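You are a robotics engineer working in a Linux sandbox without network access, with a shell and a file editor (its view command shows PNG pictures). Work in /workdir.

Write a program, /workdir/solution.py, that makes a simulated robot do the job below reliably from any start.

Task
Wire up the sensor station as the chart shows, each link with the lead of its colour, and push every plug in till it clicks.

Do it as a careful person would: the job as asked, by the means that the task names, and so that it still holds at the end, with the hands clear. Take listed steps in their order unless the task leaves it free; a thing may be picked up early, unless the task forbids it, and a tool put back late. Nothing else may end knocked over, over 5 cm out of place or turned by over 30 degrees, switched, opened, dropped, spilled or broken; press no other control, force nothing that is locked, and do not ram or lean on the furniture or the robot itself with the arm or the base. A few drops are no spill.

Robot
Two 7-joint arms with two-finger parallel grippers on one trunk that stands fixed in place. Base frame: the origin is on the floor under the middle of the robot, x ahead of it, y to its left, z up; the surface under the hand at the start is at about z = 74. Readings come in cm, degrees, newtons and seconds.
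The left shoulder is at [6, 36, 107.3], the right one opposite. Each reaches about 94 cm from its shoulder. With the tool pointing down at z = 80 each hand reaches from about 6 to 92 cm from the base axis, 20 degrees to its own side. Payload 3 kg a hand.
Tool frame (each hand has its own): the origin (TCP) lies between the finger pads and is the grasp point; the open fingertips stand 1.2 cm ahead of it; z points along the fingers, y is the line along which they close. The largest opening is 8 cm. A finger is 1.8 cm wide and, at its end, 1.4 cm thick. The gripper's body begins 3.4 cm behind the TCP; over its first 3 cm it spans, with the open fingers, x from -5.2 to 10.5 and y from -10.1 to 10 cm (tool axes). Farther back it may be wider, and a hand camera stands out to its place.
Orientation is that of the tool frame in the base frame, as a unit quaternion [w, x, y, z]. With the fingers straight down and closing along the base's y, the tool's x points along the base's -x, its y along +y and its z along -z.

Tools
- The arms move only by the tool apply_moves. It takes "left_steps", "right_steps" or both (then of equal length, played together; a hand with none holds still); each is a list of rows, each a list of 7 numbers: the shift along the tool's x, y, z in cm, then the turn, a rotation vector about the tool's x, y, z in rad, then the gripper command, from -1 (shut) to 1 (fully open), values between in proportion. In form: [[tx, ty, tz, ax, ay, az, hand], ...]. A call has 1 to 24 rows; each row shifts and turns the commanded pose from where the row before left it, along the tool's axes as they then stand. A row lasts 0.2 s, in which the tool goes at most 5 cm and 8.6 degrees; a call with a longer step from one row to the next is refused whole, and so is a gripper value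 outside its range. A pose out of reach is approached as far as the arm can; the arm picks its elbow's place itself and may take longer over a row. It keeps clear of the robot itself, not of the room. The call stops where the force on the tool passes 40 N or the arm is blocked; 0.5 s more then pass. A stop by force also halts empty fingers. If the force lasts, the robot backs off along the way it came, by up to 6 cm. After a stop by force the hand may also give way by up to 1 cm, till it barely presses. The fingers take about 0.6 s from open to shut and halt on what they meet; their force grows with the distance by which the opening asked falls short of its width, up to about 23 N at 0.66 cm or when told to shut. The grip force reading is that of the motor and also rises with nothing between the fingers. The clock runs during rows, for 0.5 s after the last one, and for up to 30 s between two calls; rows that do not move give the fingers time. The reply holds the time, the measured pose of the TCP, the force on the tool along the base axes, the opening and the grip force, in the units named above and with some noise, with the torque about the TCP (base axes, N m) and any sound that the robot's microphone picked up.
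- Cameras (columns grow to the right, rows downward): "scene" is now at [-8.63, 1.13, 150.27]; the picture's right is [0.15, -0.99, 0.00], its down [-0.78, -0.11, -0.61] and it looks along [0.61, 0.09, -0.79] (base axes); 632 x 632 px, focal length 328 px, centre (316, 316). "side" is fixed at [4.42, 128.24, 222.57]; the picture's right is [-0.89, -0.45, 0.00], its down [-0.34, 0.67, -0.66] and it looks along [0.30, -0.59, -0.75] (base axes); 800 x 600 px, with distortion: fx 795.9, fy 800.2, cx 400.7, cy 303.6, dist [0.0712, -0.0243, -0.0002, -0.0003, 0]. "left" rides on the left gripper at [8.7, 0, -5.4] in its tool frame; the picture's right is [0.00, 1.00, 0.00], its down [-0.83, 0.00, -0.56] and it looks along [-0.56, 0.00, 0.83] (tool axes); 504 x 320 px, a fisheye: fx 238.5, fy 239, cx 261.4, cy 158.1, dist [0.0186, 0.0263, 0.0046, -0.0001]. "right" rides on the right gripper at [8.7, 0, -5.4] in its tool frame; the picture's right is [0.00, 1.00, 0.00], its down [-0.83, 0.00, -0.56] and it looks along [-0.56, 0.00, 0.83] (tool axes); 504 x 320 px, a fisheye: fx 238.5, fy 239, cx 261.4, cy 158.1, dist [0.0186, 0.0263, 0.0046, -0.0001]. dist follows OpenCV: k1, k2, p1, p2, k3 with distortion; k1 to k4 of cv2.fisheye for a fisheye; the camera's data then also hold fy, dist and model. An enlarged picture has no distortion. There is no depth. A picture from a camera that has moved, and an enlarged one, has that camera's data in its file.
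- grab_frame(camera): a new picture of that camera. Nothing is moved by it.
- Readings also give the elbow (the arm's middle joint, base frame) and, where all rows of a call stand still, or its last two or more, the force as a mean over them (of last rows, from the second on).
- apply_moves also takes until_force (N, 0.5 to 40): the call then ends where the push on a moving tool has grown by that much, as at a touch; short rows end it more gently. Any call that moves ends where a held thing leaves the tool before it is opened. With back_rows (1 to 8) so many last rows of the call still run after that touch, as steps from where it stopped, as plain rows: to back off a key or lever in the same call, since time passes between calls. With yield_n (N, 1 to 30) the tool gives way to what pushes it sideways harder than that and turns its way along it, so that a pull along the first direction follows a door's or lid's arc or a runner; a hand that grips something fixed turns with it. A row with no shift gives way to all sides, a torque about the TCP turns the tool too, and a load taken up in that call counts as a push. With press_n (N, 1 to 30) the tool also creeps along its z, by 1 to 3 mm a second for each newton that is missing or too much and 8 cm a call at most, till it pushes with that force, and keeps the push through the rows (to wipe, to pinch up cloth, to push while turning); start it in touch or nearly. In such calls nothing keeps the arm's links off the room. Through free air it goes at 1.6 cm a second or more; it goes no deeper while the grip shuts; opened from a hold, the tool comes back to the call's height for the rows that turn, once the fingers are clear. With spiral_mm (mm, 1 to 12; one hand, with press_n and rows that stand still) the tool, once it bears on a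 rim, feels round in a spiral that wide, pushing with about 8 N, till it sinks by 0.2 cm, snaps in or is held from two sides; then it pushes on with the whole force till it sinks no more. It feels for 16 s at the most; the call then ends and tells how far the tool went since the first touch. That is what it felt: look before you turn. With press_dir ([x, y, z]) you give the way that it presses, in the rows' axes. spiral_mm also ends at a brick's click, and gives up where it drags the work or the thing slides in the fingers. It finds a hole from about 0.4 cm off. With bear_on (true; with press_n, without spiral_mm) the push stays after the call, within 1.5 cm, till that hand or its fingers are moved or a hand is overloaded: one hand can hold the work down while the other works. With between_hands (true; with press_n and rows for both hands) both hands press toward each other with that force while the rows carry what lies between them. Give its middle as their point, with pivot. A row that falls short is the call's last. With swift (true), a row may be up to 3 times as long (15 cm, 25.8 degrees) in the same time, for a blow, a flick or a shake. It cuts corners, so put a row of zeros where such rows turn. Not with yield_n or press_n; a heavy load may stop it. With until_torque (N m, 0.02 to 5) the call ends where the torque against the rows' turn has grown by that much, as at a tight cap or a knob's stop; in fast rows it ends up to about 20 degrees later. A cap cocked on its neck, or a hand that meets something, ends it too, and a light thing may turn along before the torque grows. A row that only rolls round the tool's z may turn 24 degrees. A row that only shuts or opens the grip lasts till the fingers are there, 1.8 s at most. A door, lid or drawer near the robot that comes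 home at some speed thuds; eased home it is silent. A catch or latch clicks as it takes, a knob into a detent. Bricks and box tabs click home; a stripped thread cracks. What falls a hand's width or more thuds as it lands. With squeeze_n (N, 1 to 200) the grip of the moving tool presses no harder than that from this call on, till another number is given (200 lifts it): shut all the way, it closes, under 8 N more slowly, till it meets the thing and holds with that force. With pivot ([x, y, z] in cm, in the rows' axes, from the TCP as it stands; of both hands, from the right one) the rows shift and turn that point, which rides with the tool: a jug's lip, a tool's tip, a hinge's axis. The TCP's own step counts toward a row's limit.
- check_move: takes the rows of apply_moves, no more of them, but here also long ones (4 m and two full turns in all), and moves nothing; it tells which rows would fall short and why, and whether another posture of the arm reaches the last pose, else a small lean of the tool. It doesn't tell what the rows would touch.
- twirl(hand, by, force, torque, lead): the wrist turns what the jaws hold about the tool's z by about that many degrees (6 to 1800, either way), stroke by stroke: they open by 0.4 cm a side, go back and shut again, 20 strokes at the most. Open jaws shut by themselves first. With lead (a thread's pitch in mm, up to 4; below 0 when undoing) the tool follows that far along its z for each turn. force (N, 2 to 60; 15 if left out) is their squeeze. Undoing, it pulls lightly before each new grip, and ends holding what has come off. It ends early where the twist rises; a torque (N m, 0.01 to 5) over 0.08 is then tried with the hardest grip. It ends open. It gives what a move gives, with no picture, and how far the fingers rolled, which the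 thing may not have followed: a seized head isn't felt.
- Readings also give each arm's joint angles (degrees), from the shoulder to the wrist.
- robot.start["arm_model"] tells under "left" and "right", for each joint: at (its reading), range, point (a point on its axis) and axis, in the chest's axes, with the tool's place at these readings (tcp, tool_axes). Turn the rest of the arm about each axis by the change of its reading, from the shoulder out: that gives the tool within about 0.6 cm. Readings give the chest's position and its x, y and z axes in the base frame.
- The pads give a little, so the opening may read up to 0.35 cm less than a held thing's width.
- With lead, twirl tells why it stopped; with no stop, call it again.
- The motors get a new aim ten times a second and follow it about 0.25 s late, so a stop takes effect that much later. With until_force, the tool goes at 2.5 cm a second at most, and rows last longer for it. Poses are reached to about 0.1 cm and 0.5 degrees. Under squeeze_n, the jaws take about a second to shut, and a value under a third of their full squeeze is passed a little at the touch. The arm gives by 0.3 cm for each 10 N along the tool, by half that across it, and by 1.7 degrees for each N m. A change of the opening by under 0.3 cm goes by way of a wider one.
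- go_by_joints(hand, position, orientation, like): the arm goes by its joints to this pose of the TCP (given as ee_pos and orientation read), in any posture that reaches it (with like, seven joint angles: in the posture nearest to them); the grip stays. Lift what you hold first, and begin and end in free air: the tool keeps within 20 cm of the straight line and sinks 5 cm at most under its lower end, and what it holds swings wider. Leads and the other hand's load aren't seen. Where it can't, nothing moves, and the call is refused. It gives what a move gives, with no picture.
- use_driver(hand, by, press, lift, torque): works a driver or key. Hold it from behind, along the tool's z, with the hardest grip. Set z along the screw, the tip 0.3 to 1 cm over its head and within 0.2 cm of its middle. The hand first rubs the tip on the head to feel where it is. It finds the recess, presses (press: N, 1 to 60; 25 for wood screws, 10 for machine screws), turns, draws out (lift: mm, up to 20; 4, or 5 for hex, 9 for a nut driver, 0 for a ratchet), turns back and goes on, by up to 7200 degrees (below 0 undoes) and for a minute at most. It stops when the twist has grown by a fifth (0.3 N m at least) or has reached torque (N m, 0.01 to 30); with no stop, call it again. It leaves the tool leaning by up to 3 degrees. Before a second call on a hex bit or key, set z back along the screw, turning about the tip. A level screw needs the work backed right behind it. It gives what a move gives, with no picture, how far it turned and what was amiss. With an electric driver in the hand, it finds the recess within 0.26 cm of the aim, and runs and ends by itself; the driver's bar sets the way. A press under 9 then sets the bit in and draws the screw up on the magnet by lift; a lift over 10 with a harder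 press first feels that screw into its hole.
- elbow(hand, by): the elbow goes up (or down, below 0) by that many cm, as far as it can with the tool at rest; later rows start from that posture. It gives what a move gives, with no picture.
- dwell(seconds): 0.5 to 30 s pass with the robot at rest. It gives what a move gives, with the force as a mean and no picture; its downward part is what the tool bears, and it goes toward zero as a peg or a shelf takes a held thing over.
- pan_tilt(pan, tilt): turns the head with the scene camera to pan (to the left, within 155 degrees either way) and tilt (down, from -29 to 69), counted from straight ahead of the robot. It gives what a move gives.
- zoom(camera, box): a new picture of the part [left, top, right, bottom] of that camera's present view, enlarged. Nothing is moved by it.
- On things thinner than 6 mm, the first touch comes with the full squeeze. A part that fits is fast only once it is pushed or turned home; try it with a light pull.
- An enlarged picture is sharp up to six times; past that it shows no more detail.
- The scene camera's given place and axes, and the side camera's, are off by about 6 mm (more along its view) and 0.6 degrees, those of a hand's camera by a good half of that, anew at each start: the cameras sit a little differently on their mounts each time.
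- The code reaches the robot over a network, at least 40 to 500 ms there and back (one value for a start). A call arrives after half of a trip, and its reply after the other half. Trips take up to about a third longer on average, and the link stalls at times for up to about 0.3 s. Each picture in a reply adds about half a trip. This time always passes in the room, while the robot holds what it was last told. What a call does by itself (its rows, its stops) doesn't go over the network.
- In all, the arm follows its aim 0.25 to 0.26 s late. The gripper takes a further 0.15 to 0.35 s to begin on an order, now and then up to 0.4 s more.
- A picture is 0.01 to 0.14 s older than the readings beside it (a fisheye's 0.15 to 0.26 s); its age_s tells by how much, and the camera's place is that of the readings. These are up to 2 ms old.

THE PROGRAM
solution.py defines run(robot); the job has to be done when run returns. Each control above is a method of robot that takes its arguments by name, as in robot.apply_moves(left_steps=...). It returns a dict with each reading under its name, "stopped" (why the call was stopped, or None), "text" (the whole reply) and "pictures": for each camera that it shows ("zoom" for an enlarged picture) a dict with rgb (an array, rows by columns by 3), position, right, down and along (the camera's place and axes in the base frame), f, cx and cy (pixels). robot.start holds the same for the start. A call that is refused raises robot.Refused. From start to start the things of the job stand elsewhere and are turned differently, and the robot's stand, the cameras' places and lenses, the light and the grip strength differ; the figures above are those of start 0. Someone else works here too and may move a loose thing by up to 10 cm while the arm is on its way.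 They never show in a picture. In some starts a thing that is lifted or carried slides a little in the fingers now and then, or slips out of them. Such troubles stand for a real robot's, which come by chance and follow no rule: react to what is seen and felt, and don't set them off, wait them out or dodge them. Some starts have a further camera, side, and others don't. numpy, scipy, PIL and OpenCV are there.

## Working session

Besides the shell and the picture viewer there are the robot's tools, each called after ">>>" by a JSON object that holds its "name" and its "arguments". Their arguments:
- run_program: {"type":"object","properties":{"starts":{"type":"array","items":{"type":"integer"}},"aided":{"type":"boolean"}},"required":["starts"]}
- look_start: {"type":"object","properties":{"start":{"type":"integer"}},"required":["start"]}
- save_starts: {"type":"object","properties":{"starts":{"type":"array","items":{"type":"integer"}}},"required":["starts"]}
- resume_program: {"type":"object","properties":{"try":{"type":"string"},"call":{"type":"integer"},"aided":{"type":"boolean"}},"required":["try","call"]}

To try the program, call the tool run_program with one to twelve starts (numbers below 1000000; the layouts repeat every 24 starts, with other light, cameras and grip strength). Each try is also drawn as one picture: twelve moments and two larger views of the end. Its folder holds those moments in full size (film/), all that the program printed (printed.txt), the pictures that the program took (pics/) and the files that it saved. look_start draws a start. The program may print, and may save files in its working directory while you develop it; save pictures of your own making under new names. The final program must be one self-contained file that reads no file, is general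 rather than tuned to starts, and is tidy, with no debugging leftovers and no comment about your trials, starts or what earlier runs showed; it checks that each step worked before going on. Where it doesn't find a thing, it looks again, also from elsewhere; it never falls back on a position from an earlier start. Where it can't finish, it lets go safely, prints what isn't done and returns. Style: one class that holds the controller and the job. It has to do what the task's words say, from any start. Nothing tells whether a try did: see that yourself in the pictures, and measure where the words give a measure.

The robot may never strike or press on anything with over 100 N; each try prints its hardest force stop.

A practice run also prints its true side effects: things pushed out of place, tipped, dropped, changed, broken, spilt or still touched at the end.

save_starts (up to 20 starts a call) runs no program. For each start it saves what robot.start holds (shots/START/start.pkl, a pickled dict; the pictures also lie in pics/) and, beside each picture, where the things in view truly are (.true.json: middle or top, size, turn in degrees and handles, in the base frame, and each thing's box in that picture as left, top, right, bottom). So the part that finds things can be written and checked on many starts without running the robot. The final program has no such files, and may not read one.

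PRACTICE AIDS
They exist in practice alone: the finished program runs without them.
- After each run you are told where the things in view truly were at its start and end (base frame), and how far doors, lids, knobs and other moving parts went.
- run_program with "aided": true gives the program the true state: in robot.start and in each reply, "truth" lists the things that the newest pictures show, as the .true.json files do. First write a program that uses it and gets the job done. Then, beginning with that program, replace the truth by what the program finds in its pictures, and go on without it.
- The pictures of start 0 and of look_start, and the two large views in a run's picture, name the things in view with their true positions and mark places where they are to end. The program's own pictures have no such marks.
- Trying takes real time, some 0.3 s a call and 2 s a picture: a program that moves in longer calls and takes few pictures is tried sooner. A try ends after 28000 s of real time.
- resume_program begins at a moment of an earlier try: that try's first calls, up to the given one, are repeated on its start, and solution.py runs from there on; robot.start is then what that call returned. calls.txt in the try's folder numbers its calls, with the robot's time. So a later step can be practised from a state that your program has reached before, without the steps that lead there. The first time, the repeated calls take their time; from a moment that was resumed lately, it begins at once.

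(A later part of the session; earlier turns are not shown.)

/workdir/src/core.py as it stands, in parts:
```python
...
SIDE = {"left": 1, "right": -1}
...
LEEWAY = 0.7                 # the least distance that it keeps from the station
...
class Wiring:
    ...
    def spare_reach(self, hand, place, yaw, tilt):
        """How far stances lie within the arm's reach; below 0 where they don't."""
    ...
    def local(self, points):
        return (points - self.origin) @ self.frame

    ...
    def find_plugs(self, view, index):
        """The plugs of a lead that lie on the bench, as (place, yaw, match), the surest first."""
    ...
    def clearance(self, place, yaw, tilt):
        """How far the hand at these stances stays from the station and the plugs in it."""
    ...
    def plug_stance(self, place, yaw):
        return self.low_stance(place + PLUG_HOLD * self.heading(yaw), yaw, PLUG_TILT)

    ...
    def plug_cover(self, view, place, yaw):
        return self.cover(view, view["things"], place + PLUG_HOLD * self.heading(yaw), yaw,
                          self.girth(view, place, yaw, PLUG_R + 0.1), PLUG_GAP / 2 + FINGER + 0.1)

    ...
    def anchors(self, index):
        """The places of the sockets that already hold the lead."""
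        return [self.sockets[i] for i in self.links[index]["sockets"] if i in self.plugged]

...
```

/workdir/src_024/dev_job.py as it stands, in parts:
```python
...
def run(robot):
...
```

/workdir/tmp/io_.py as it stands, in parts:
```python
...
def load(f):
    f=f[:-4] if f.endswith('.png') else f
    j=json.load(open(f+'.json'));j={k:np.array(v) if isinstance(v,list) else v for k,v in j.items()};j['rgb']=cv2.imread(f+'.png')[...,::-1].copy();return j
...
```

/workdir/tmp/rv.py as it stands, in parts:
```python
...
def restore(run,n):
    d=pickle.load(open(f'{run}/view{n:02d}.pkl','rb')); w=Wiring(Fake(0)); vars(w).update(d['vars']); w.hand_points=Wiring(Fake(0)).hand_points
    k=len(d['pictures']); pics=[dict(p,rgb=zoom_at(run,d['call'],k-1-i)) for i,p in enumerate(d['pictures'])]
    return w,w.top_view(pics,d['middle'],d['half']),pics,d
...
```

View /workdir/tmp/a.png

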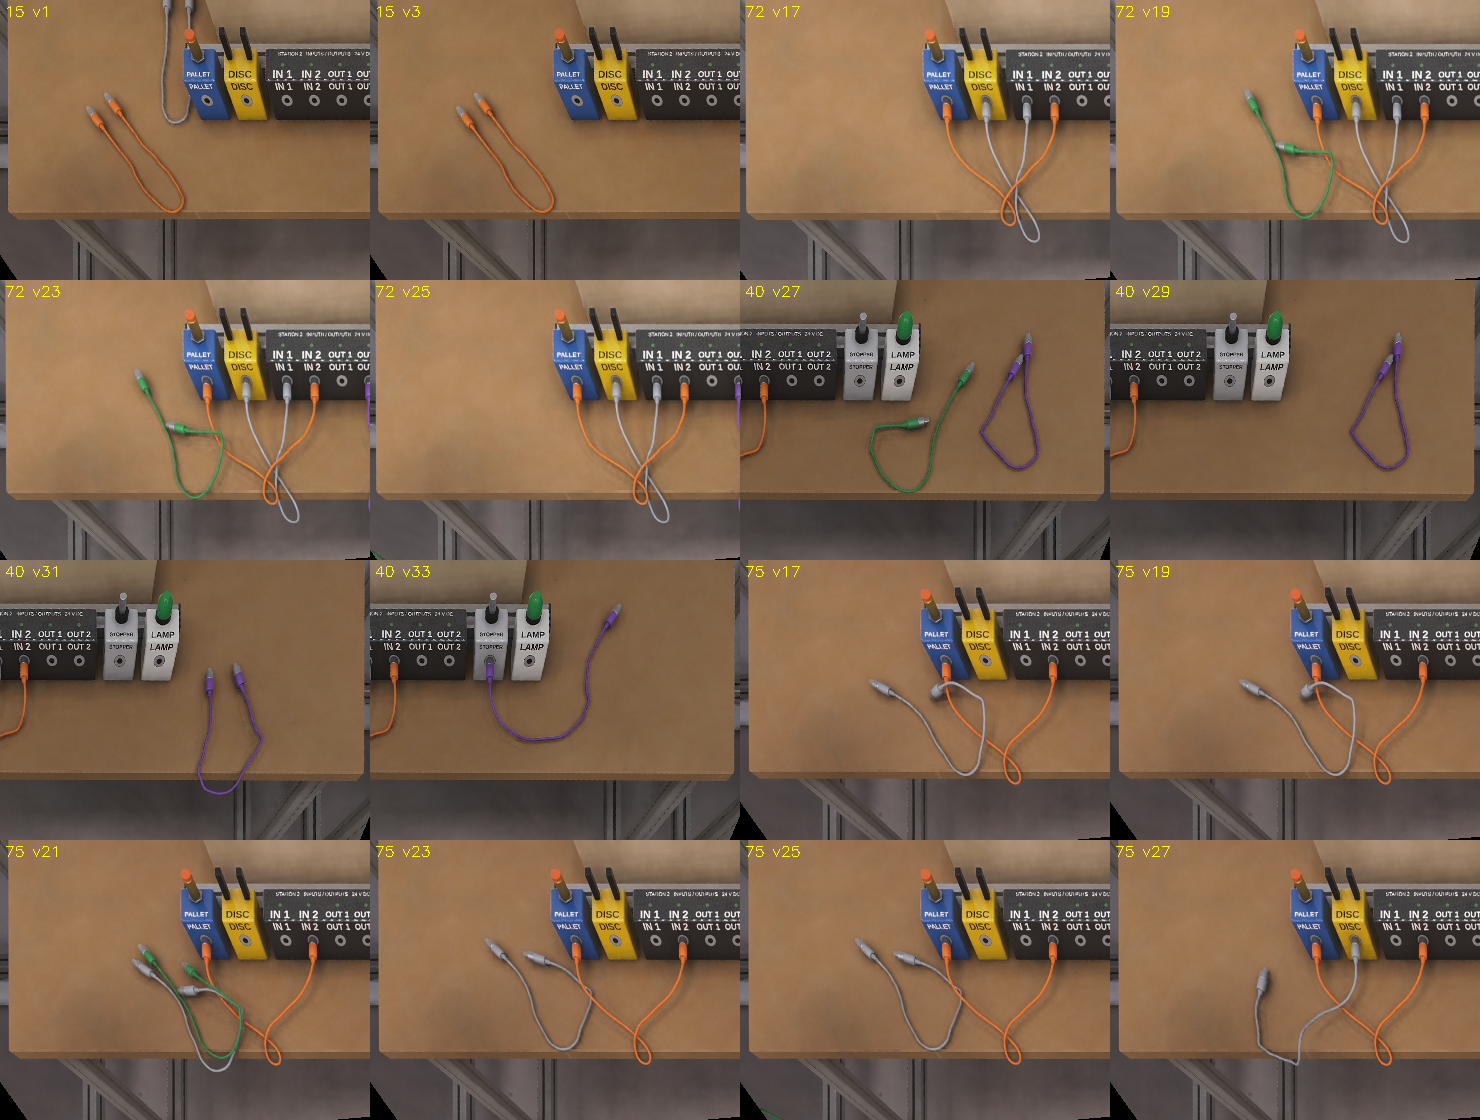

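```bash
cd /workdir && cat tmp/tile.py; ls runs/024_start40/film runs/024_start72/film runs/024_start75/film runs/024_start115/film; ls runs/024_start40/pics | tail -5; grep -n -A5 "v27 relay\|v29 relay" runs/024_start40/steps.txt | cut -c1-220;  grep -n -A5 "v21 relay" runs/024_start75/steps.txt | cut -c1-220
```

```text
import sys,cv2,numpy as np
out=sys.argv[1]; cols=int(sys.argv[2]); sc=float(sys.argv[3]); fs=sys.argv[4:]
ims=[cv2.resize(cv2.imread(f),None,fx=sc,fy=sc,interpolation=cv2.INTER_AREA if sc<1 else cv2.INTER_CUBIC) for f in fs]
H=max(i.shape[0] for i in ims);W=max(i.shape[1] for i in ims)
rows=(len(ims)+cols-1)//cols
m=np.zeros((rows*H,cols*W,3),np.uint8)
for k,(i,f) in enumerate(zip(ims,fs)):
    r,c=divmod(k,cols); m[r*H:r*H+i.shape[0],c*W:c*W+i.shape[1]]=i
    cv2.putText(m,f.split('/')[-1][:-4],(c*W+3,r*H+14),0,0.45,(0,255,255),1)
cv2.imwrite(out,m)
runs/024_start115/film:
00_0s.png
01_19s.png
02_44s.png
03_75s.png
04_107s.png
05_158s.png
06_215s.png
07_287s.png
08_375s.png
09_482s.png
10_616s.png
11_761s.png

runs/024_start40/film:
00_0s.png
01_22s.png
02_67s.png
03_105s.png
04_169s.png
05_222s.png
06_351s.png
07_453s.png
08_642s.png
09_810s.png
10_1062s.png
11_1132s.png

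runs/024_start72/film:
00_0s.png
01_20s.png
02_53s.png
03_115s.png
04_152s.png
05_189s.png
06_249s.png
07_320s.png
08_413s.png
09_595s.png
10_745s.png
11_905s.png

runs/024_start75/film:
00_0s.png
01_27s.png
02_76s.png
03_110s.png
04_171s.png
05_221s.png
06_331s.png
07_417s.png
08_611s.png
09_773s.png
10_1030s.png
11_1134s.png
458_zoom.png
460_zoom.json
460_zoom.png
462_zoom.json
462_zoom.png
66:#302 t835 v27 relay 3 right ([57.2 -20.1 75.4] -5.22 3.00) ([87.9 -35.5 112.0] 0.08 28.50) ([59.1 -18.1 77.4] 0.08 3.00)
67-   #310 t856 grasp ([57.1 -20.1 75.4] -5.22 3.00) -> True at ([57.2 -20.1 75.4] -5.16 2.98) w 0.32
68-   #314 t885 hang_and_lay ([87.9 -35.5 112.0] 0.08 28.50) ([59.1 -18.1 77.4] 0.08 3.00) -> True at ([59.0 -18.2 77.4] 0.35 3.09) w 0.32
69-   #318 t892 put_down 2.00 -> None at ([58.1 -18.1 83.1] 0.35 3.09) w 2.45
70:#322 t895 v29 relay 2 right ([61.4 -41.1 75.4] 9.86 3.00) ([87.9 -35.5 112.0] 0.08 28.50) ([59.1 -18.1 77.4] 0.08 3.00)
71-   #330 t914 grasp ([60.4 -40.9 75.4] 9.86 3.00) -> True at ([60.5 -40.9 75.4] 9.64 3.00) w 0.35
72-   #334 t942 hang_and_lay ([87.9 -35.5 112.0] 0.08 28.50) ([59.1 -18.1 77.4] 0.08 3.00) -> True at ([59.2 -18.1 77.3] -0.00 2.98) w 0.34
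73-   #338 t953 put_down 2.00 -> None at ([58.0 -18.1 82.8] -0.00 2.98) w 2.42
74-#342 t956 v31 plug_in V 2 right ([69.1 -29.4 74.7] 19.98 0.98)
75-    #345 t963 heard: thud, thud, thud
45:#218 t621 v21 relay 3 left ([54.3 33.1 75.4] -12.77 3.00) ([80.3 63.2 113.0] 0.06 29.50) ([57.4 37.4 77.4] 0.06 3.00)
46-   #225 t641 grasp ([53.5 32.4 75.4] -22.77 3.00) -> True at ([53.5 32.5 75.4] -22.84 3.12) w 0.32
47-   #229 t673 hang_and_lay ([80.3 63.2 113.0] 0.06 29.50) ([57.4 37.4 77.4] 0.06 3.00) -> True at ([57.5 37.3 77.5] 0.22 3.21) w 0.29
48-   #232 t678 put_down 2.00 -> None at ([57.5 37.2 83.0] 0.23 3.09) w 2.4
49-#236 t682 v23 plug_in V 1 left ([70.3 55.4 74.8] 46.54 0.99)
50-#242 t696 v25 plug_in V 1 left ([70.4 55.4 74.8] 46.74 0.99)
```

```bash
cd /workdir && python3 - <<'E'
import pickle,glob,os
for r,ns in (('024_start40',(30,32)),('024_start75',(24,26))):
  for n in ns:
    d=pickle.load(open(f'runs/{r}/view{n:02d}.pkl','rb')); print(r,n,d['call'])
E
ls runs/024_start40/pics | grep png | tr '\n' ' ' | tail -c 700; echo; ls runs/024_start75/pics | grep png | tr '\n' ' ' | cut -c 600-1300; sed -n 322,345p runs/024_start40/calls.txt
```

```text
024_start40 30 324
024_start40 32 344
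024_start75 24 238
024_start75 26 244
0_zoom.png 257_zoom.png 258_zoom.png 259_zoom.png 262_zoom.png 271_zoom.png 281_zoom.png 282_zoom.png 283_zoom.png 285_zoom.png 301_zoom.png 302_zoom.png 303_zoom.png 305_zoom.png 323_zoom.png 324_zoom.png 325_zoom.png 327_zoom.png 343_zoom.png 344_zoom.png 345_zoom.png 347_zoom.png 364_zoom.png 365_zoom.png 366_zoom.png 369_zoom.png 386_zoom.png 387_zoom.png 388_zoom.png 390_zoom.png 402_zoom.png 410_zoom.png 411_zoom.png 412_zoom.png 414_zoom.png 422_zoom.png 429_zoom.png 430_zoom.png 431_zoom.png 433_zoom.png 435_zoom.png 437_zoom.png 440_zoom.png 442_zoom.png 444_zoom.png 446_zoom.png 447_zoom.png 448_zoom.png 450_zoom.png 452_zoom.png 454_zoom.png 458_zoom.png 460_zoom.png 462_zoom.png 
g 159_zoom.png 179_zoom.png 180_zoom.png 181_zoom.png 183_zoom.png 201_zoom.png 202_zoom.png 203_zoom.png 206_zoom.png 223_zoom.png 224_zoom.png 225_zoom.png 228_zoom.png 230_zoom.png 231_zoom.png 232_zoom.png 234_zoom.png 255_zoom.png 256_zoom.png 257_zoom.png 259_zoom.png 274_zoom.png 275_zoom.png 276_zoom.png 278_zoom.png 281_zoom.png 282_zoom.png 283_zoom.png 285_zoom.png 298_zoom.png 307_zoom.png 308_zoom.png 309_zoom.png 311_zoom.png 321_zoom.png 328_zoom.png 329_zoom.png 330_zoom.png 332_zoom.png 348_zoom.png 349_zoom.png 350_zoom.png 352_zoom.png 369_zoom.png 370_zoom.png 371_zoom.png 373_zoom.png 386_zoom.png 395_zoom.png 396_zoom.png 397_zoom.png 399_zoom.png 408_zoom.png 414_zoom.p
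322 895.9 s zoom
323 904.1 s apply_moves
324 904.3 s zoom
325 906.1 s apply_moves
326 907.0 s apply_moves
327 908.5 s apply_moves
328 910.9 s apply_moves
329 911.9 s apply_moves
330 914.4 s apply_moves
331 930.0 s apply_moves
332 935.6 s apply_moves
333 937.9 s apply_moves
334 942.1 s apply_moves
335 943.3 s apply_moves
336 944.8 s apply_moves
337 951.3 s apply_moves
338 952.6 s apply_moves
339 956.1 s apply_moves
340 956.3 s zoom
341 956.6 s zoom
342 956.9 s zoom
343 962.9 s apply_moves
344 963.1 s zoom
345 964.4 s apply_moves
```

```bash
cd /workdir && python3 tmp/tile.py tmp/a.png 4 0.6 runs/024_start40/pics/{305,327,347}_zoom.png runs/024_start75/pics/{228,234}_zoom.png runs/024_start115/film/04_107s.png runs/024_start75/pics/{223,230}_zoom.png; python3 - <<'E'
import pickle
L=pickle.load(open('/workdir/runs/024_start40/log.pkl','rb'))
for i in list(range(310,323))+list(range(330,346)):
    n,kw,r=L[i]
    if 'right_force' in r and n!='zoom': print(i,n,r['right_ee_pos'],r['right_force'],r['right_gripper_width'],r['right_grasp_force'],(r.get('stopped') or '')[:50])
E
```

```text
310 apply_moves [57.17, -20.06, 75.37] [-0.4, -0.8, -0.8] 0.32 35.8 
311 apply_moves [64.44, -19.84, 111.98] [0.5, -0.7, 0.2] 0.32 36.2 
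312 apply_moves [88.14, -35.33, 111.93] [0.0, 0.3, -0.2] 0.32 35.9 
313 apply_moves [88.13, -35.29, 111.9] [0.0, -0.6, 0.1] 0.32 35.9 
314 apply_moves [58.95, -18.2, 77.44] [0.6, 0.1, 0.1] 0.32 35.9 
315 apply_moves [58.03, -18.15, 77.47] [-0.1, 0.4, -0.4] 0.32 36.0 
316 apply_moves [58.09, -18.16, 75.52] [-0.1, 0.9, -0.2] 0.32 36.2 
317 apply_moves [58.08, -18.16, 75.52] [0.1, 0.6, 0.3] 2.45 0.0 
318 apply_moves [58.14, -18.11, 83.11] [-0.3, 0.0, 0.1] 2.45 0.1 
319 apply_moves [30.1, -59.94, 109.99] [0.6, -0.4, -0.1] 2.45 0.0 
330 apply_moves [60.48, -40.89, 75.38] [-0.1, 0.3, 0.1] 0.35 36.2 
331 apply_moves [64.48, -40.34, 111.96] [0.7, 0.3, -0.4] 0.34 36.6 
332 apply_moves [87.96, -35.45, 112.01] [0.0, 0.1, -0.6] 0.34 36.0 
333 apply_moves [87.96, -35.45, 112.01] [0.1, -1.1, -1.5] 0.34 36.8 
334 apply_moves [59.21, -18.05, 77.34] [0.0, 0.4, -0.2] 0.34 36.4 
335 apply_moves [58.06, -18.02, 77.35] [0.3, -0.2, 0.4] 0.34 36.2 
336 apply_moves [58.1, -18.13, 75.46] [0.2, 0.0, 0.7] 0.34 35.9 
337 apply_moves [58.1, -18.12, 75.47] [0.7, -1.2, 0.2] 2.42 0.1 
338 apply_moves [57.98, -18.06, 82.85] [0.4, 0.2, -0.8] 2.42 0.1 
339 apply_moves [29.9, -59.97, 109.94] [-0.4, 0.8, -0.3] 2.42 0.0 
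343 apply_moves [68.36, -30.11, 82.55] [-0.1, -0.5, 0.0] 2.42 0.2 
345 apply_moves [67.68, -29.6, 77.6] [1.1, -0.1, 0.0] 2.42 0.1 
```

View /workdir/tmp/a.png

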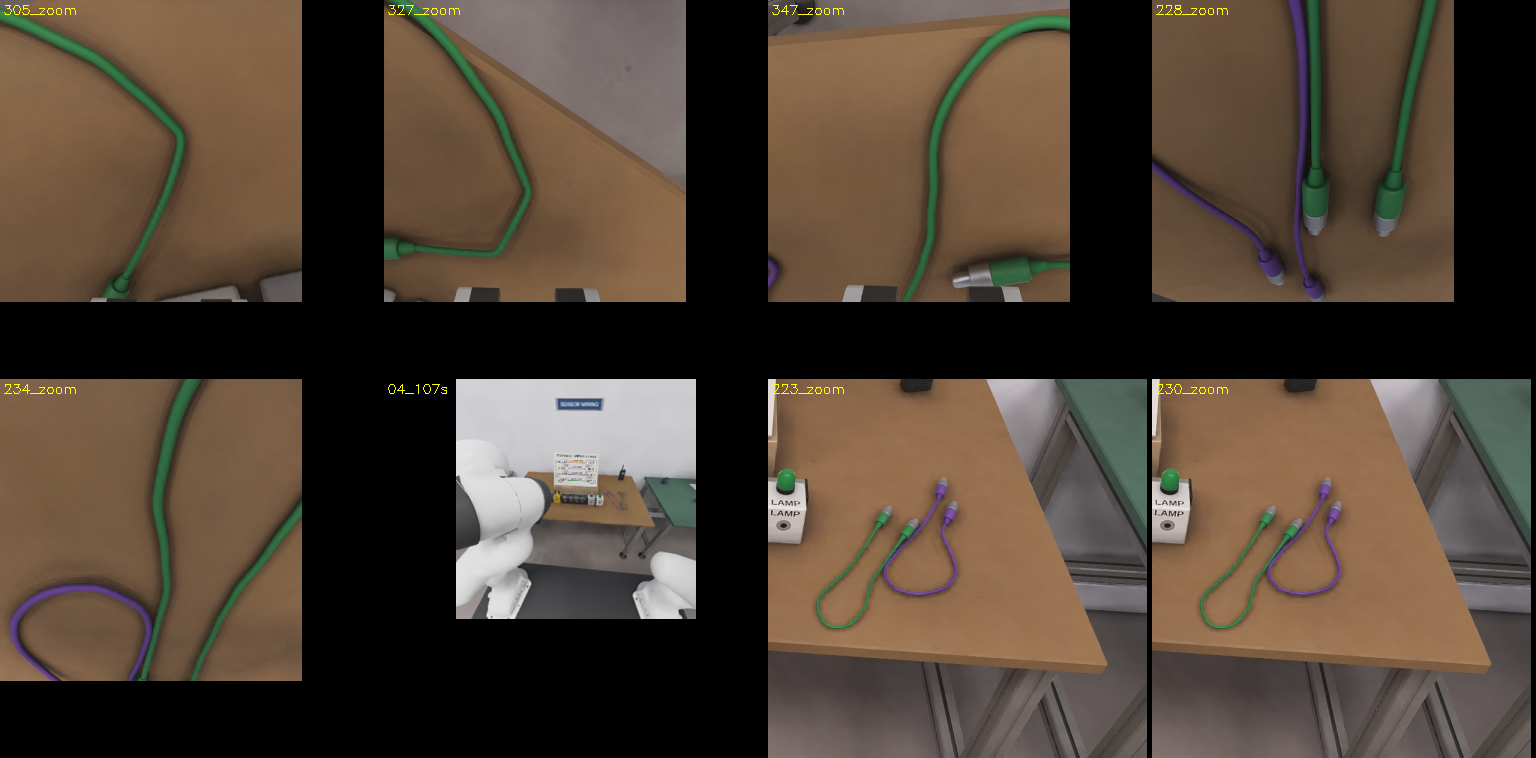

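```bash
cd /workdir && cat tmp/rv.py; python3 - <<'E'
import sys; sys.path[:0]=['src','tmp']
from rv import *
ims=[]
for r,ns in (('024_start40',(28,30,32)),('024_start75',(22,24,26)),('024_start72',(24,26,27,28))):
  for n in ns:
    w,v,pics,d=restore('runs/'+r,n)
    im=cv2.resize(pics[0]['rgb'][...,::-1],(300,300)); cv2.putText(im,f'{r[-2:]} v{n}',(4,16),0,.5,(0,255,255),1); ims.append(im)
cv2.imwrite('tmp/a.png',np.vstack([np.hstack(ims[i:i+5]) for i in range(0,len(ims),5)]))
E
```

```text
"""rv.py run view...: replays saved views"""
import sys,time,os; sys.path[:0]=['src','tmp']
from io_ import *; import core
from core import *
from t5 import draw
def restore(run,n):
    d=pickle.load(open(f'{run}/view{n:02d}.pkl','rb')); w=Wiring(Fake(0)); vars(w).update(d['vars']); w.hand_points=Wiring(Fake(0)).hand_points
    k=len(d['pictures']); pics=[dict(p,rgb=zoom_at(run,d['call'],k-1-i)) for i,p in enumerate(d['pictures'])]
    return w,w.top_view(pics,d['middle'],d['half']),pics,d
def plan(w,v,drags=None):
    out=[]
    w.relay=lambda *a:out.append(('relay',a)); w.begin_anew=lambda *a:out.append(('anew',a)); w.plug_in=lambda *a:out.append(('plug',a))
    t=time.time(); w.step(v); return out,round(time.time()-t,1)
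if __name__=='__main__':
  run=glob.glob(f'runs/{sys.argv[1]}*')[0]; ims=[]
  for n in map(int,sys.argv[2:]):
    w,v,pics,d=restore(run,n); P=[]; print('view',n,'call',d['call'],sorted(w.plugged))
    for i in range(4):
        if not w.open_sockets(i): continue
        pl=w.find_plugs(v,i); P+=pl
        for p in pl: print('  ',i,p[0][:2],f'{p[1]:.0f} m{p[2]:.2f}','marg',w.plug_margins(i,*p[:2]),'cover %.2f'%w.plug_cover(v,*p[:2]),'missed',w.missed(p[0]))
    if len(pics)>1: print('  ',F(plan(w,v)))
    im=draw(w,v,P,[])
    if len(pics)==1: im=np.hstack([cv2.resize(im,(504,504)),pics[0]['rgb'][::-1,::-1,::-1]])
    ims.append(im)
  W=max(i.shape[1] for i in ims); im=np.vstack([np.pad(i,((0,4),(0,W-i.shape[1]),(0,0))) for i in ims]); s=min(1,1100/im.shape[0],1000/W)
  cv2.imwrite('tmp/a.png',cv2.resize(im,None,fx=s,fy=s,interpolation=cv2.INTER_AREA))
```

View /workdir/tmp/a.png

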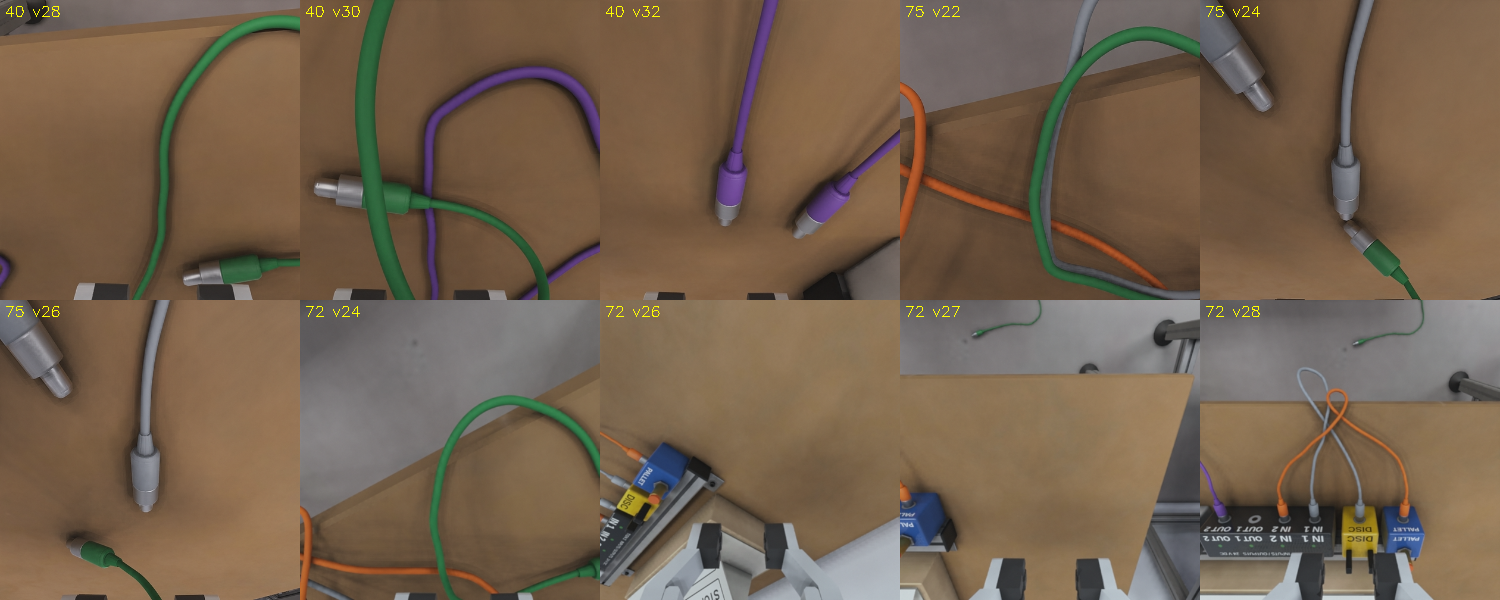

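```bash
cd /workdir && ls runs | cut -d_ -f1 | uniq -c | tr '\n' ' '; python3 - <<'E'
import pickle
d=pickle.load(open('runs/024_start40/view29.pkl','rb'))
T=d['truth']; T=T['things'] if isinstance(T,dict) else T
for t in T: print({k:v for k,v in t.items() if k not in('box','boxes')}) if 'plug' in t['name'] or 'lead' in t['name'] else None
E
python3 tmp/st.py $(ls runs | grep ^019) | grep -c relay; python3 tmp/st.py $(ls runs | grep ^019) | awk '/==/{printf "\n%s ",$2} /relay/{printf "r%s%s ",$4,$5} /PLUG/{printf "P%s ",$4}'; python3 tmp/st.py $(ls runs | grep ^024) | awk '/==/{printf "\n%s ",$2} /relay/{printf "r%s%s ",$4,$5} /PLUG/{printf "P%s ",$4} /anew/{printf "A "}'
```

```text
      1 003       1 004       1 005       1 006       2 007       1 008       1 009       8 010       1 011       1 012       2 013       4 014       1 015       2 016       2 017       6 018      12 019       1 020       4 021       4 022      12 023      12 024 {'name': 'orange lead', 'centre': [57.2, 21.8, 75.9], 'corners': [[49.9, 22.2, 73.7], [50.1, 20.1, 73.9], [64.7, 12.6, 78.0], [64.7, 33.0, 78.0]], 'top_z': 78.3}
{'name': 'orange plug', 'centre': [67.3, 12.6, 78.0], 'size': [1.5, 1.5, 5.5], 'yaw': 101.0, 'tilt': 90, 'foot_top_z': [77.2, 78.8]}
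{'name': 'orange plug', 'centre': [67.3, 33.0, 78.0], 'size': [1.5, 1.5, 5.5], 'yaw': -90.0, 'tilt': 90, 'foot_top_z': [77.2, 78.8]}
{'name': 'grey lead', 'centre': [54.8, 21.8, 75.6], 'corners': [[47.1, 22.4, 70.7], [46.5, 20.1, 72.1], [64.7, 17.8, 78.0], [64.7, 25.6, 78.0]], 'top_z': 78.3}
{'name': 'grey plug', 'centre': [67.3, 17.8, 78.0], 'size': [1.5, 1.5, 5.5], 'yaw': 90.0, 'tilt': 90, 'foot_top_z': [77.0, 79.1]}
{'name': 'grey plug', 'centre': [67.3, 25.5, 78.0], 'size': [1.5, 1.5, 5.5], 'yaw': -90.0, 'tilt': 89, 'foot_top_z': [77.2, 78.9]}
{'name': 'purple lead', 'centre': [64.5, -36.4, 74.3], 'corners': [[56.2, -35.8, 74.3], [58.2, -41.2, 74.2], [76.4, -38.8, 74.8], [72.7, -35.2, 74.8]], 'top_z': 74.8}
{'name': 'purple plug', 'centre': [75.0, -36.5, 74.8], 'size': [1.5, 1.5, 5.5], 'yaw': 62.0, 'tilt': 90, 'foot_top_z': [73.9, 75.6]}
{'name': 'purple plug', 'centre': [79.0, -38.9, 74.8], 'size': [1.5, 1.5, 5.5], 'yaw': 89.0, 'tilt': 90, 'foot_top_z': [73.9, 75.6]}
{'name': 'green lead', 'centre': [29.4, -61.8, 101.0], 'corners': [[26.1, -61.4, 106.5], [33.5, -64.1, 96.5], [33.1, -62.0, 109.1], [26.9, -60.2, 91.2]], 'top_z': 110.9}
{'name': 'green plug', 'centre': [33.5, -64.4, 93.9], 'size': [1.5, 1.5, 5.5], 'yaw': -21.0, 'tilt': 6, 'foot_top_z': [91.0, 96.7]}
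{'name': 'green plug', 'centre': [29.3, -62.0, 83.3], 'size': [1.5, 1.5, 5.5], 'yaw': -31.0, 'tilt': 15, 'foot_top_z': [80.5, 86.2]}
75

019_start32 P1 P1 r0L P0 P0 P3 P3 r2R P2 P2 
019_start33 P0 P0 r1L P1 P1 P3 P3 r2R P2 P2 
019_start38 P3 P3 r2R P2 P2 P0 P0 r1L P1 P1 
019_start39 r3R P3 P3 r2R P2 r2R r2R P2 r0L P1 P1 P0 P0 
019_start42 r2R r2R r3R P3 r3R P3 P2 P2 r2R r2R r1L P1 P1 r1L P1 r0L P0 r0L r0L r0L P2 r0L 
019_start48 r1L r3R r3R P3 r3R P3 r3R r2R P2 r2R P2 P0 r0L r0L r0L r0L r1L P1 r1L P1 r3R r3R 
019_start51 P3 P3 r1L r2R r2R P2 P2 r1L P1 r1L P1 P0 P0 
019_start53 r0L P0 P0 r1L r1L P1 P1 r2R P3 P3 P2 r2R P2 
019_start65 P3 P3 r2R r2R r2R P2 P2 P0 r0L P0 P1 P1 
019_start79 P3 P3 r2R P2 r2R P2 r1L P1 r1L P1 P0 r0L r0L r0L r0L r0L r0L r0L r0L r0L r0L r0L 
019_start82 P0 P0 P1 P1 P3 P3 r2R r2R r2R P2 P2 
019_start91 r1L P1 r1L P1 P0 P0 r2R P2 P2 r3R P3 P3 
024_start103 P3 P3 r2R P2 P2 r1L r1L r1L P0 P0 P1 P1 
024_start115 r1L P0 P0 r2R r2R P2 P2 r3R r3R P3 P3 
024_start25 r1L P1 P1 P3 P3 r2R P2 P2 P0 P0 
024_start37 r2R r2R r2R r0L P0 P0 r1L r1L r1L r3R P3 A P3 r1L P1 A A r2R P2 P2 P1 
024_start40 r2R r2R r0L r0L P0 P0 r2R r1L P1 P1 r3R r3R r3R r3R r2R P2 P2 
024_start44 r1L P1 P1 r2R r0L P2 P2 P3 P3 P3 P0 P0 
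024_start45 r1L P1 P1 r0L P0 P0 r3R P3 P3 r2R P2 A P2 
024_start46 r2R P0 P0 r2R r1L P1 P1 r2R r3R P3 P3 P2 P2 
024_start47 r2R P2 P2 r1L P1 P1 r3R P3 P3 r0L P0 P0 
024_start66 r2R P2 P2 r3R P3 P3 r1L P1 P1 r1L P1 P1 P1 r0L P0 P0 
024_start72 P1 P1 P0 P0 r3R r3R r2R r2R r3L P2 P2 r3L 
024_start75 r2R r2R r2R P0 P0 r1L r1L r1L P3 r3L r3L P1 P1 P1 r2R r2R P2 P2 
```

```bash
cd /workdir && cat > tmp/rs.py <<'E'
"""rs.py PREFIX...: outcome of each loose relay"""
import sys,re; sys.path[:0]=['src','tmp']
from rv import *
from multiprocessing import Pool
def one(run):
    out=[]; L=open(run+'/steps.txt').read().splitlines()
    for k,l in enumerate(L):
        m=re.match(r'#\d+ t\d+ v(\d+) relay (\d) (\w+) ',l)
        if not m or k+2>=len(L) or not any('hang_and_lay' in x and '-> True' in x for x in L[k+1:k+4]): continue
        n,i,hand=int(m[1]),int(m[2]),m[3]; x=list(map(float,re.findall(r'-?\d+\.\d+',l)))
        try: w,v,pics,d=restore(run,n+2)
        except Exception: continue
        if w.anchors(i) or len(pics)==1: continue
        s=SIDE[hand]; M=np.array([1,s]); top=w.local(np.array(x[5:8])); end=w.local(np.array(x[10:13])); drop=x[7]-77.5
        t=f"{run[5:8]}_{run[14:]:>3} v{n:<2} {i}{hand[0]} drop{drop:3.0f} yaw{s*x[8]:3.0f} top({top[0]:3.0f},{s*top[1]:3.0f}) end({end[0]:3.0f},{s*end[1]:3.0f}) |"
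        P=sorted(w.find_plugs(v,i)[:2],key=lambda p:-np.linalg.norm(w.local(p[0])-end))
        for p in P:
            q=w.local(p[0]); st=w.plug_stance(*p[:2]); why=''
            if w.clearance(*st)<LEEWAY: why+='S'
            if w.spare_reach(hand,*st)<0: why+='R'
            if w.plug_cover(v,*p[:2])>0.6: why+='C'
            t+=f" ({q[0]:3.0f},{s*q[1]:3.0f},{s*p[1]:4.0f}){why or 'ok':3}"
        out.append(t)
    return out
runs=sorted(r for a in sys.argv[1:] for r in glob.glob(f'runs/{a}*'))
with Pool(4) as p:
    for o in p.map(one,runs): print('\n'.join(o)) if o else None
E
nproc; python3 tmp/rs.py 019 024 > tmp/rs.txt; sort -k4,5 tmp/rs.txt | cut -c1-120
```

```text
2
024_ 37 v7  0l drop 47 yaw  0 top(  8, 49) end(-10, 10) | ( -2, 47,  78)ok  ( -6,  9, -13)ok 
024_ 40 v5  0l drop 48 yaw  0 top( 10, 52) end( -8, 12) | (  5, 38,  28)S   ( -5,  9, -53)S  
024_ 40 v7  0l drop 40 yaw  0 top( 17, 49) end( -9, 20) | (  4, 39,  28)ok 
024_ 44 v9  0l drop 32 yaw  0 top( 11, 50) end(-10, 27) | (  7, 40,  67)ok  (  2, 42,  71)ok 
024_ 45 v7  0l drop 47 yaw  0 top( 15, 49) end( -9, 22) | (  8, 43,  13)ok 
019_ 32 v5  0l drop-18 yaw117 top(-53, 72) end(-35, 50) | (  4, 42,  17)ok  ( -4, 36,  53)SC 
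019_ 53 v1  0l drop-19 yaw124 top(-60, 76) end(-28, 50) | ( -5, 17, -29)S   ( 10, 43,  12)ok 
019_ 51 v5  1l drop -9 yaw106 top(-43, 53) end(-41, 42) | ( -1, 52,  84)C   ( -4, 53,  97)C  
019_ 91 v1  1l drop -9 yaw105 top(-41, 58) end(-41, 54) | (  4, 57,  70)ok  ( -5, 55, 105)ok 
024_ 25 v1  1l drop 28 yaw 75 top( 13, 50) end(-11, 35) | ( 13, 45,  17)ok  (  4, 42,-157)RC 
024_ 44 v1  1l drop 38 yaw  0 top(  7, 51) end( -8, 18) | ( -1, 39,  46)ok 
024_ 45 v1  1l drop 39 yaw  0 top( 17, 51) end( -8, 23) | (  4, 39,  27)ok  ( -0, 30,  38)SC 
024_ 46 v9  1l drop 41 yaw -0 top(  7, 51) end( -9, 16) | ( -0, 39,  35)ok  ( -2, 29,  45)S  
024_ 47 v7  1l drop 46 yaw  0 top( 12, 52) end(-11, 25) | ( 10, 48,  41)ok  ( -5, 26,  14)ok 
019_ 53 v7  1l drop-11 yaw109 top(-45, 71) end(-43, 53) | (  9, 52,  36)C   (  9, 50,  35)C  
019_ 53 v9  1l drop-12 yaw119 top(-55, 70) end(-33, 47) | ( -1, 31,   9)S   (  2, 46,  31)ok 
019_ 33 v5  1l drop-13 yaw117 top(-53, 70) end(-35, 47) | ( -1, 43,  29)C   ( -2, 39,  53)ok 
019_ 48 v1  1l drop-14 yaw126 top(-62, 74) end(-26, 47) | (  6, 43,  11)ok  (-10, 21, -53)S  
024_ 37 v1  2r drop 45 yaw -0 top( 20, 52) end( -8, 20) | (  6, 38,  19)SC 
024_ 37 v3  2r drop 41 yaw -0 top( 17, 51) end( -9, 22) | (  6, 38,  -6)SC  ( -2, 29,  48)S  
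024_ 37 v5  2r drop 40 yaw -0 top( 17, 51) end( -8, 23) | (  6, 40, -14)ok  ( -1, 30,  50)SC 
024_ 40 v1  2r drop 32 yaw -0 top( 19, 50) end( -4, 37) | ( 15, 47,  19)C   ( 14, 45,  20)C  
024_ 40 v3  2r drop 30 yaw -0 top( 11, 50) end( -9, 28) | (  6, 43,  29)C   (  6, 40,  28)C  
024_ 44 v7  2r drop 36 yaw -0 top( 19, 53) end( -6, 38) | ( 12, 49,  14)ok  (  7, 45,  20)C  
024_ 46 v1  2r drop 33 yaw  0 top( 19, 53) end( -9, 36) | ( 11, 47,  21)C   (  9, 43,  12)C  
024_ 46 v7  2r drop 42 yaw  0 top(  7, 49) end( -9, 13) | (  6, 43,  55)C   (-11, 13,-136)S  
024_ 47 v1  2r drop 42 yaw -0 top(  7, 51) end( -9, 16) | (  2, 44,  54)ok 
024_ 66 v1  2r drop 44 yaw -0 top( 17, 51) end(-10, 20) | (  7, 40,  22)ok  ( -4, 25,  42)S  
024_ 75 v3  2r drop 28 yaw 75 top( 13, 53) end(-11, 38) | (  7, 52,  58)C   (  6, 48,  51)C  
024_ 75 v5  2r drop 28 yaw -0 top( 18, 53) end( -6, 38) | ( 14, 49,  20)ok  (  8, 49,  26)C  
019_ 42 v1  2r drop-112 yaw-119 top(-55,-63) end(-33,-39) | (  1, 40,  10)C   ( -4, 36,  56)S  
019_ 42 v3  2r drop-112 yaw-120 top(-56,-63) end(-32,-39) | (  6, 45,  19)ok  ( -3, 35,  47)S  
019_ 65 v5  2r drop-112 yaw-115 top(-51,-69) end(-37,-43) | (  9, 48,  15)C   (  6, 45,  36)C  
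019_ 65 v7  2r drop-112 yaw-115 top(-51,-69) end(-37,-43) | (  8, 46,   2)C   (  7, 44,  23)C  
019_ 65 v9  2r drop-114 yaw-115 top(-51,-69) end(-37,-43) | (  2, 53,  63)ok  (  6, 37, -35)ok 
019_ 51 v9  2r drop-115 yaw-121 top(-58,-73) end(-32,-42) | (  4, 44,  20)ok  ( -3, 33,  -3)S  
019_ 51 v7  2r drop-118 yaw-106 top(-43,-66) end(-41,-42) | ( 10, 56,  23)C   (  6, 56,  46)C  
019_ 79 v5  2r drop-119 yaw-109 top(-45,-79) end(-41,-56) | ( 12, 54,  36)ok  ( 16, 45,  15)ok 
019_ 38 v5  2r drop-123 yaw-104 top(-40,-71) end(-41,-51) | ( 10, 58,  30)ok  (  9, 51,  15)ok 
019_ 39 v7  2r drop-126 yaw-124 top(-61,-73) end(-29,-47) | (  3, 47,  12)ok  ( -6, 31,  13)S  
024_ 66 v7  3r drop 37 yaw -0 top( 19, 51) end( -6, 36) | ( -3, 41,  52)ok 
024_ 72 v9  3r drop 40 yaw -0 top(  7, 51) end( -9, 17) | (  0, 41,  48)C   ( -2, 27,  53)S  
019_ 42 v5  3r drop-112 yaw-114 top(-50,-70) end(-38,-43) | ( 11, 43,  79)ok  (  4, 45,  85)ok 
019_ 48 v3  3r drop-122 yaw-113 top(-49,-79) end(-39,-54) | ( 11, 48,  15)C   (  9, 46,  26)C  
019_ 48 v5  3r drop-125 yaw-121 top(-57,-73) end(-31,-49) | ( -1, 43,  36)C   (  1, 34, -53)ok 
019_ 39 v1  3r drop-126 yaw-124 top(-61,-75) end(-29,-50) | (-11, 38,  -4)ok  ( -6, 33,  35)SC 
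019_ 42 v32 0l drop  0 yaw119 top(-55, 55) end(-33, 40) | ( -1, 47,  44)ok  ( -2, 32,  37)S  
024_ 47 v20 0l drop 46 yaw  0 top( 12, 52) end(-11, 25) | (  2, 44,  25)ok  ( -4, 29,  43)S  
024_ 66 v27 0l drop 40 yaw  0 top( 12, 51) end( -9, 28) | (  5, 42,  17)ok  ( -3, 37,  51)SC 
019_ 39 v17 0l drop-10 yaw118 top(-55, 73) end(-35, 50) | (  2, 37,  22)SC  (  4, 51,  27)ok 
019_ 42 v21 1l drop  0 yaw121 top(-57, 55) end(-31, 39) | (  0, 48,  44)ok  ( -4, 32,  53)S  
019_ 51 v15 1l drop -6 yaw112 top(-49, 64) end(-41, 44) | (  7, 49,  11)ok  (  6, 41,   4)C  
024_ 37 v13 1l drop 42 yaw  0 top( 15, 49) end(-12, 19) | (  0, 37,  18)S   ( -9, 29,  69)S  
024_ 37 v15 1l drop 41 yaw  0 top( 14, 49) end(-11, 20) | (  2, 37,  27)S   ( -6, 30,  86)S  
024_ 37 v17 1l drop 39 yaw  0 top(  7, 49) end( -8, 15) | ( -1, 35,  45)S   ( -9, 25, 127)SR 
024_ 37 v26 1l drop 33 yaw  0 top(  9, 48) end(-13, 24) | (  3, 40,  25)ok  ( -3, 35,  79)S  
024_ 40 v15 1l drop 28 yaw 75 top( 13, 47) end(-11, 33) | ( -1, 56,  73)ok  (  4, 49,  69)ok 
024_ 66 v13 1l drop 49 yaw  0 top( 10, 52) end( -8, 11) | (  2, 39,  43)ok  ( -6,  9, -36)S  
024_ 66 v19 1l drop 41 yaw  0 top( 12, 51) end( -9, 27) | (  4, 40,  11)ok  ( -2, 35,  47)S  
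024_ 75 v11 1l drop 28 yaw 75 top( 13, 48) end(-11, 33) | ( 11, 42,  13)C   (  8, 40,  18)SC 
024_ 75 v13 1l drop 40 yaw  0 top( 14, 51) end(-11, 23) | (  0, 38,  42)S   ( -3, 32,  68)S  
024_ 75 v15 1l drop 38 yaw  0 top(  7, 48) end( -8, 16) | ( -2, 37,  62)ok 
019_ 79 v13 1l drop-10 yaw115 top(-51, 72) end(-37, 51) | (  6, 48,  27)ok  (  5, 41,  28)ok 
019_ 48 v34 1l drop-11 yaw108 top(-44, 71) end(-44, 53) | ( 13, 49,  41)C   (  7, 50, -12)ok 
019_ 38 v15 1l drop-19 yaw105 top(-41, 66) end(-47, 49) | (  8, 45,  36)ok  ( -2, 49,  88)ok 
024_ 25 v11 2r drop 46 yaw  0 top( 18, 52) end(-12, 19) | (  4, 40,  21)ok 
024_ 37 v32 2r drop 36 yaw 75 top( 11, 53) end(-13, 38) | ( 12, 50,  22)ok  ( -3, 39,  95)SR 
024_ 40 v13 2r drop 38 yaw -0 top( 19, 53) end( -6, 38) | ( 10, 48,  16)ok  (  6, 46,  26)C  
024_ 40 v29 2r drop 34 yaw -0 top( 19, 46) end(-10, 28) | ( -0, 39, -20)ok  ( -1, 34,  -1)S  
024_ 45 v19 2r drop 31 yaw -0 top( 18, 53) end( -8, 37) | (  3, 54,  63)ok 
024_ 72 v13 2r drop 32 yaw -0 top( 19, 48) end( -8, 32) | ( 11, 42,  16)C   ( 11, 39,  15)SC 
024_ 72 v15 2r drop 36 yaw -0 top( 19, 53) end( -5, 38) | (  9, 49,  14)ok  ( 10, 45,  23)ok 
024_ 75 v29 2r drop 36 yaw -0 top( 14, 46) end( -9, 20) | (  5, 34,  41)S   (  3, 29,  31)SC 
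024_ 75 v31 2r drop 40 yaw -0 top( 17, 51) end( -9, 22) | (  6, 39,  19)ok  (  0, 28,   9)S  
019_ 32 v15 2r drop-117 yaw-114 top(-50,-77) end(-38,-51) | (  9, 41,  -7)ok  (  7, 37,  -2)S  
019_ 82 v17 2r drop-117 yaw-117 top(-54,-79) end(-36,-48) | (  8, 45,   9)ok  ( -0, 37, -14)ok 
019_ 82 v13 2r drop-118 yaw-104 top(-41,-77) end(-49,-57) | (  3, 43, 114)R   ( 19, 29,  -9)SR 
019_ 48 v16 2r drop-122 yaw-113 top(-49,-79) end(-39,-54) | ( 11, 49,   9)ok  ( 10, 41,  10)ok 
019_ 33 v15 2r drop-123 yaw-125 top(-61,-77) end(-27,-50) | (  2, 56,  51)ok  ( -6, 25,  -7)SC 
019_ 53 v15 2r drop-123 yaw-123 top(-59,-76) end(-29,-50) | (  3, 42,  14)C   ( -6, 32,  53)S  
019_ 82 v15 2r drop-124 yaw-106 top(-43,-70) end(-47,-53) | (  8, 53,  23)C   (  9, 50,  54)C  
019_ 91 v13 2r drop-126 yaw-125 top(-61,-77) end(-27,-50) | (  9, 48,   8)ok  ( -6, 27, -41)ok 
024_ 72 v17 3l drop 40 yaw  0 top( 14, 49) end(-11, 20) | (  3, 37,  27)S   ( -6, 30,  77)S  
024_ 75 v19 3l drop 38 yaw  0 top(  7, 48) end( -8, 15) | (  0, 36,  40)SC  ( -3, 28,  51)SC 
024_ 75 v21 3l drop 36 yaw  0 top( 11, 48) end(-12, 22) |
024_ 37 v19 3r drop 47 yaw -0 top( 20, 52) end( -9, 19) | ( 11, 43,   3)ok  ( -6, 22,   9)C  
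024_ 40 v21 3r drop 38 yaw -0 top(  7, 53) end( -8, 20) | ( -1, 45,  54)C   ( -2, 28,  44)S  
024_ 40 v23 3r drop 42 yaw -0 top( 17, 46) end(-10, 16) | (  6, 33,  21)S   ( -5, 23,  58)S  
024_ 40 v25 3r drop 40 yaw -0 top( 17, 46) end( -8, 18) | (  4, 37,  33)S   ( -5, 27,  81)SR 
024_ 40 v27 3r drop 34 yaw -0 top( 19, 46) end(-10, 28) |
024_ 45 v13 3r drop 45 yaw -0 top( 20, 52) end( -9, 19) | ( 11, 41,  13)C   ( -5, 19,   1)ok 
024_ 46 v17 3r drop 47 yaw  0 top( 20, 52) end( -9, 19) | ( 13, 44,  39)ok 
024_ 47 v14 3r drop 48 yaw -0 top(  8, 52) end(-11, 12) | (  0, 48,  87)ok  ( -9,  8, -69)SC 
024_ 72 v11 3r drop 40 yaw -0 top( 17, 49) end( -9, 20) | (  4, 38,  24)S  
019_ 48 v10 3r drop-125 yaw-116 top(-52,-72) end(-36,-50) | (  8, 50,  26)ok  (  4, 34,  23)SC 
019_ 91 v19 3r drop-126 yaw-126 top(-62,-77) end(-26,-50) | ( -0, 44,  18)ok  ( -8, 27, -42)ok 
024_115 v1  1l drop 26 yaw 75 top( 13, 50) end(-10, 36) |
024_115 v17 3r drop 26 yaw  0 top( 18, 50) end( -5, 36) | ( 11, 30,  -3)S   (  6, 42,  40)ok 
024_103 v5  2r drop 32 yaw  0 top( 18, 50) end( -8, 34) | ( 10, 47,  17)ok  ( 11, 43,  17)ok 
024_103 v13 1l drop 36 yaw -0 top(  4, 51) end(-10, 20) | ( -0, 40,  19)C   ( -1, 33,  68)S  
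024_103 v15 1l drop 36 yaw -0 top(  4, 51) end(-10, 19) | ( -3, 41,  17)ok  ( -2, 30,  58)SC 
024_115 v9  2r drop 42 yaw  0 top(  7, 51) end( -9, 15) | ( -1, 39,  43)ok  ( -5, 22,  53)S  
024_103 v11 1l drop 44 yaw -0 top(  7, 52) end(-10, 14) | (  3, 42,  46)C   ( -5, 17,-154)SR 
024_115 v15 3r drop 44 yaw  0 top(  7, 51) end(-10, 14) |
024_115 v7  2r drop 48 yaw  0 top( 10, 49) end( -8,  9) | (  6, 38,  39)SC  ( -8,  6, -48)S  
```

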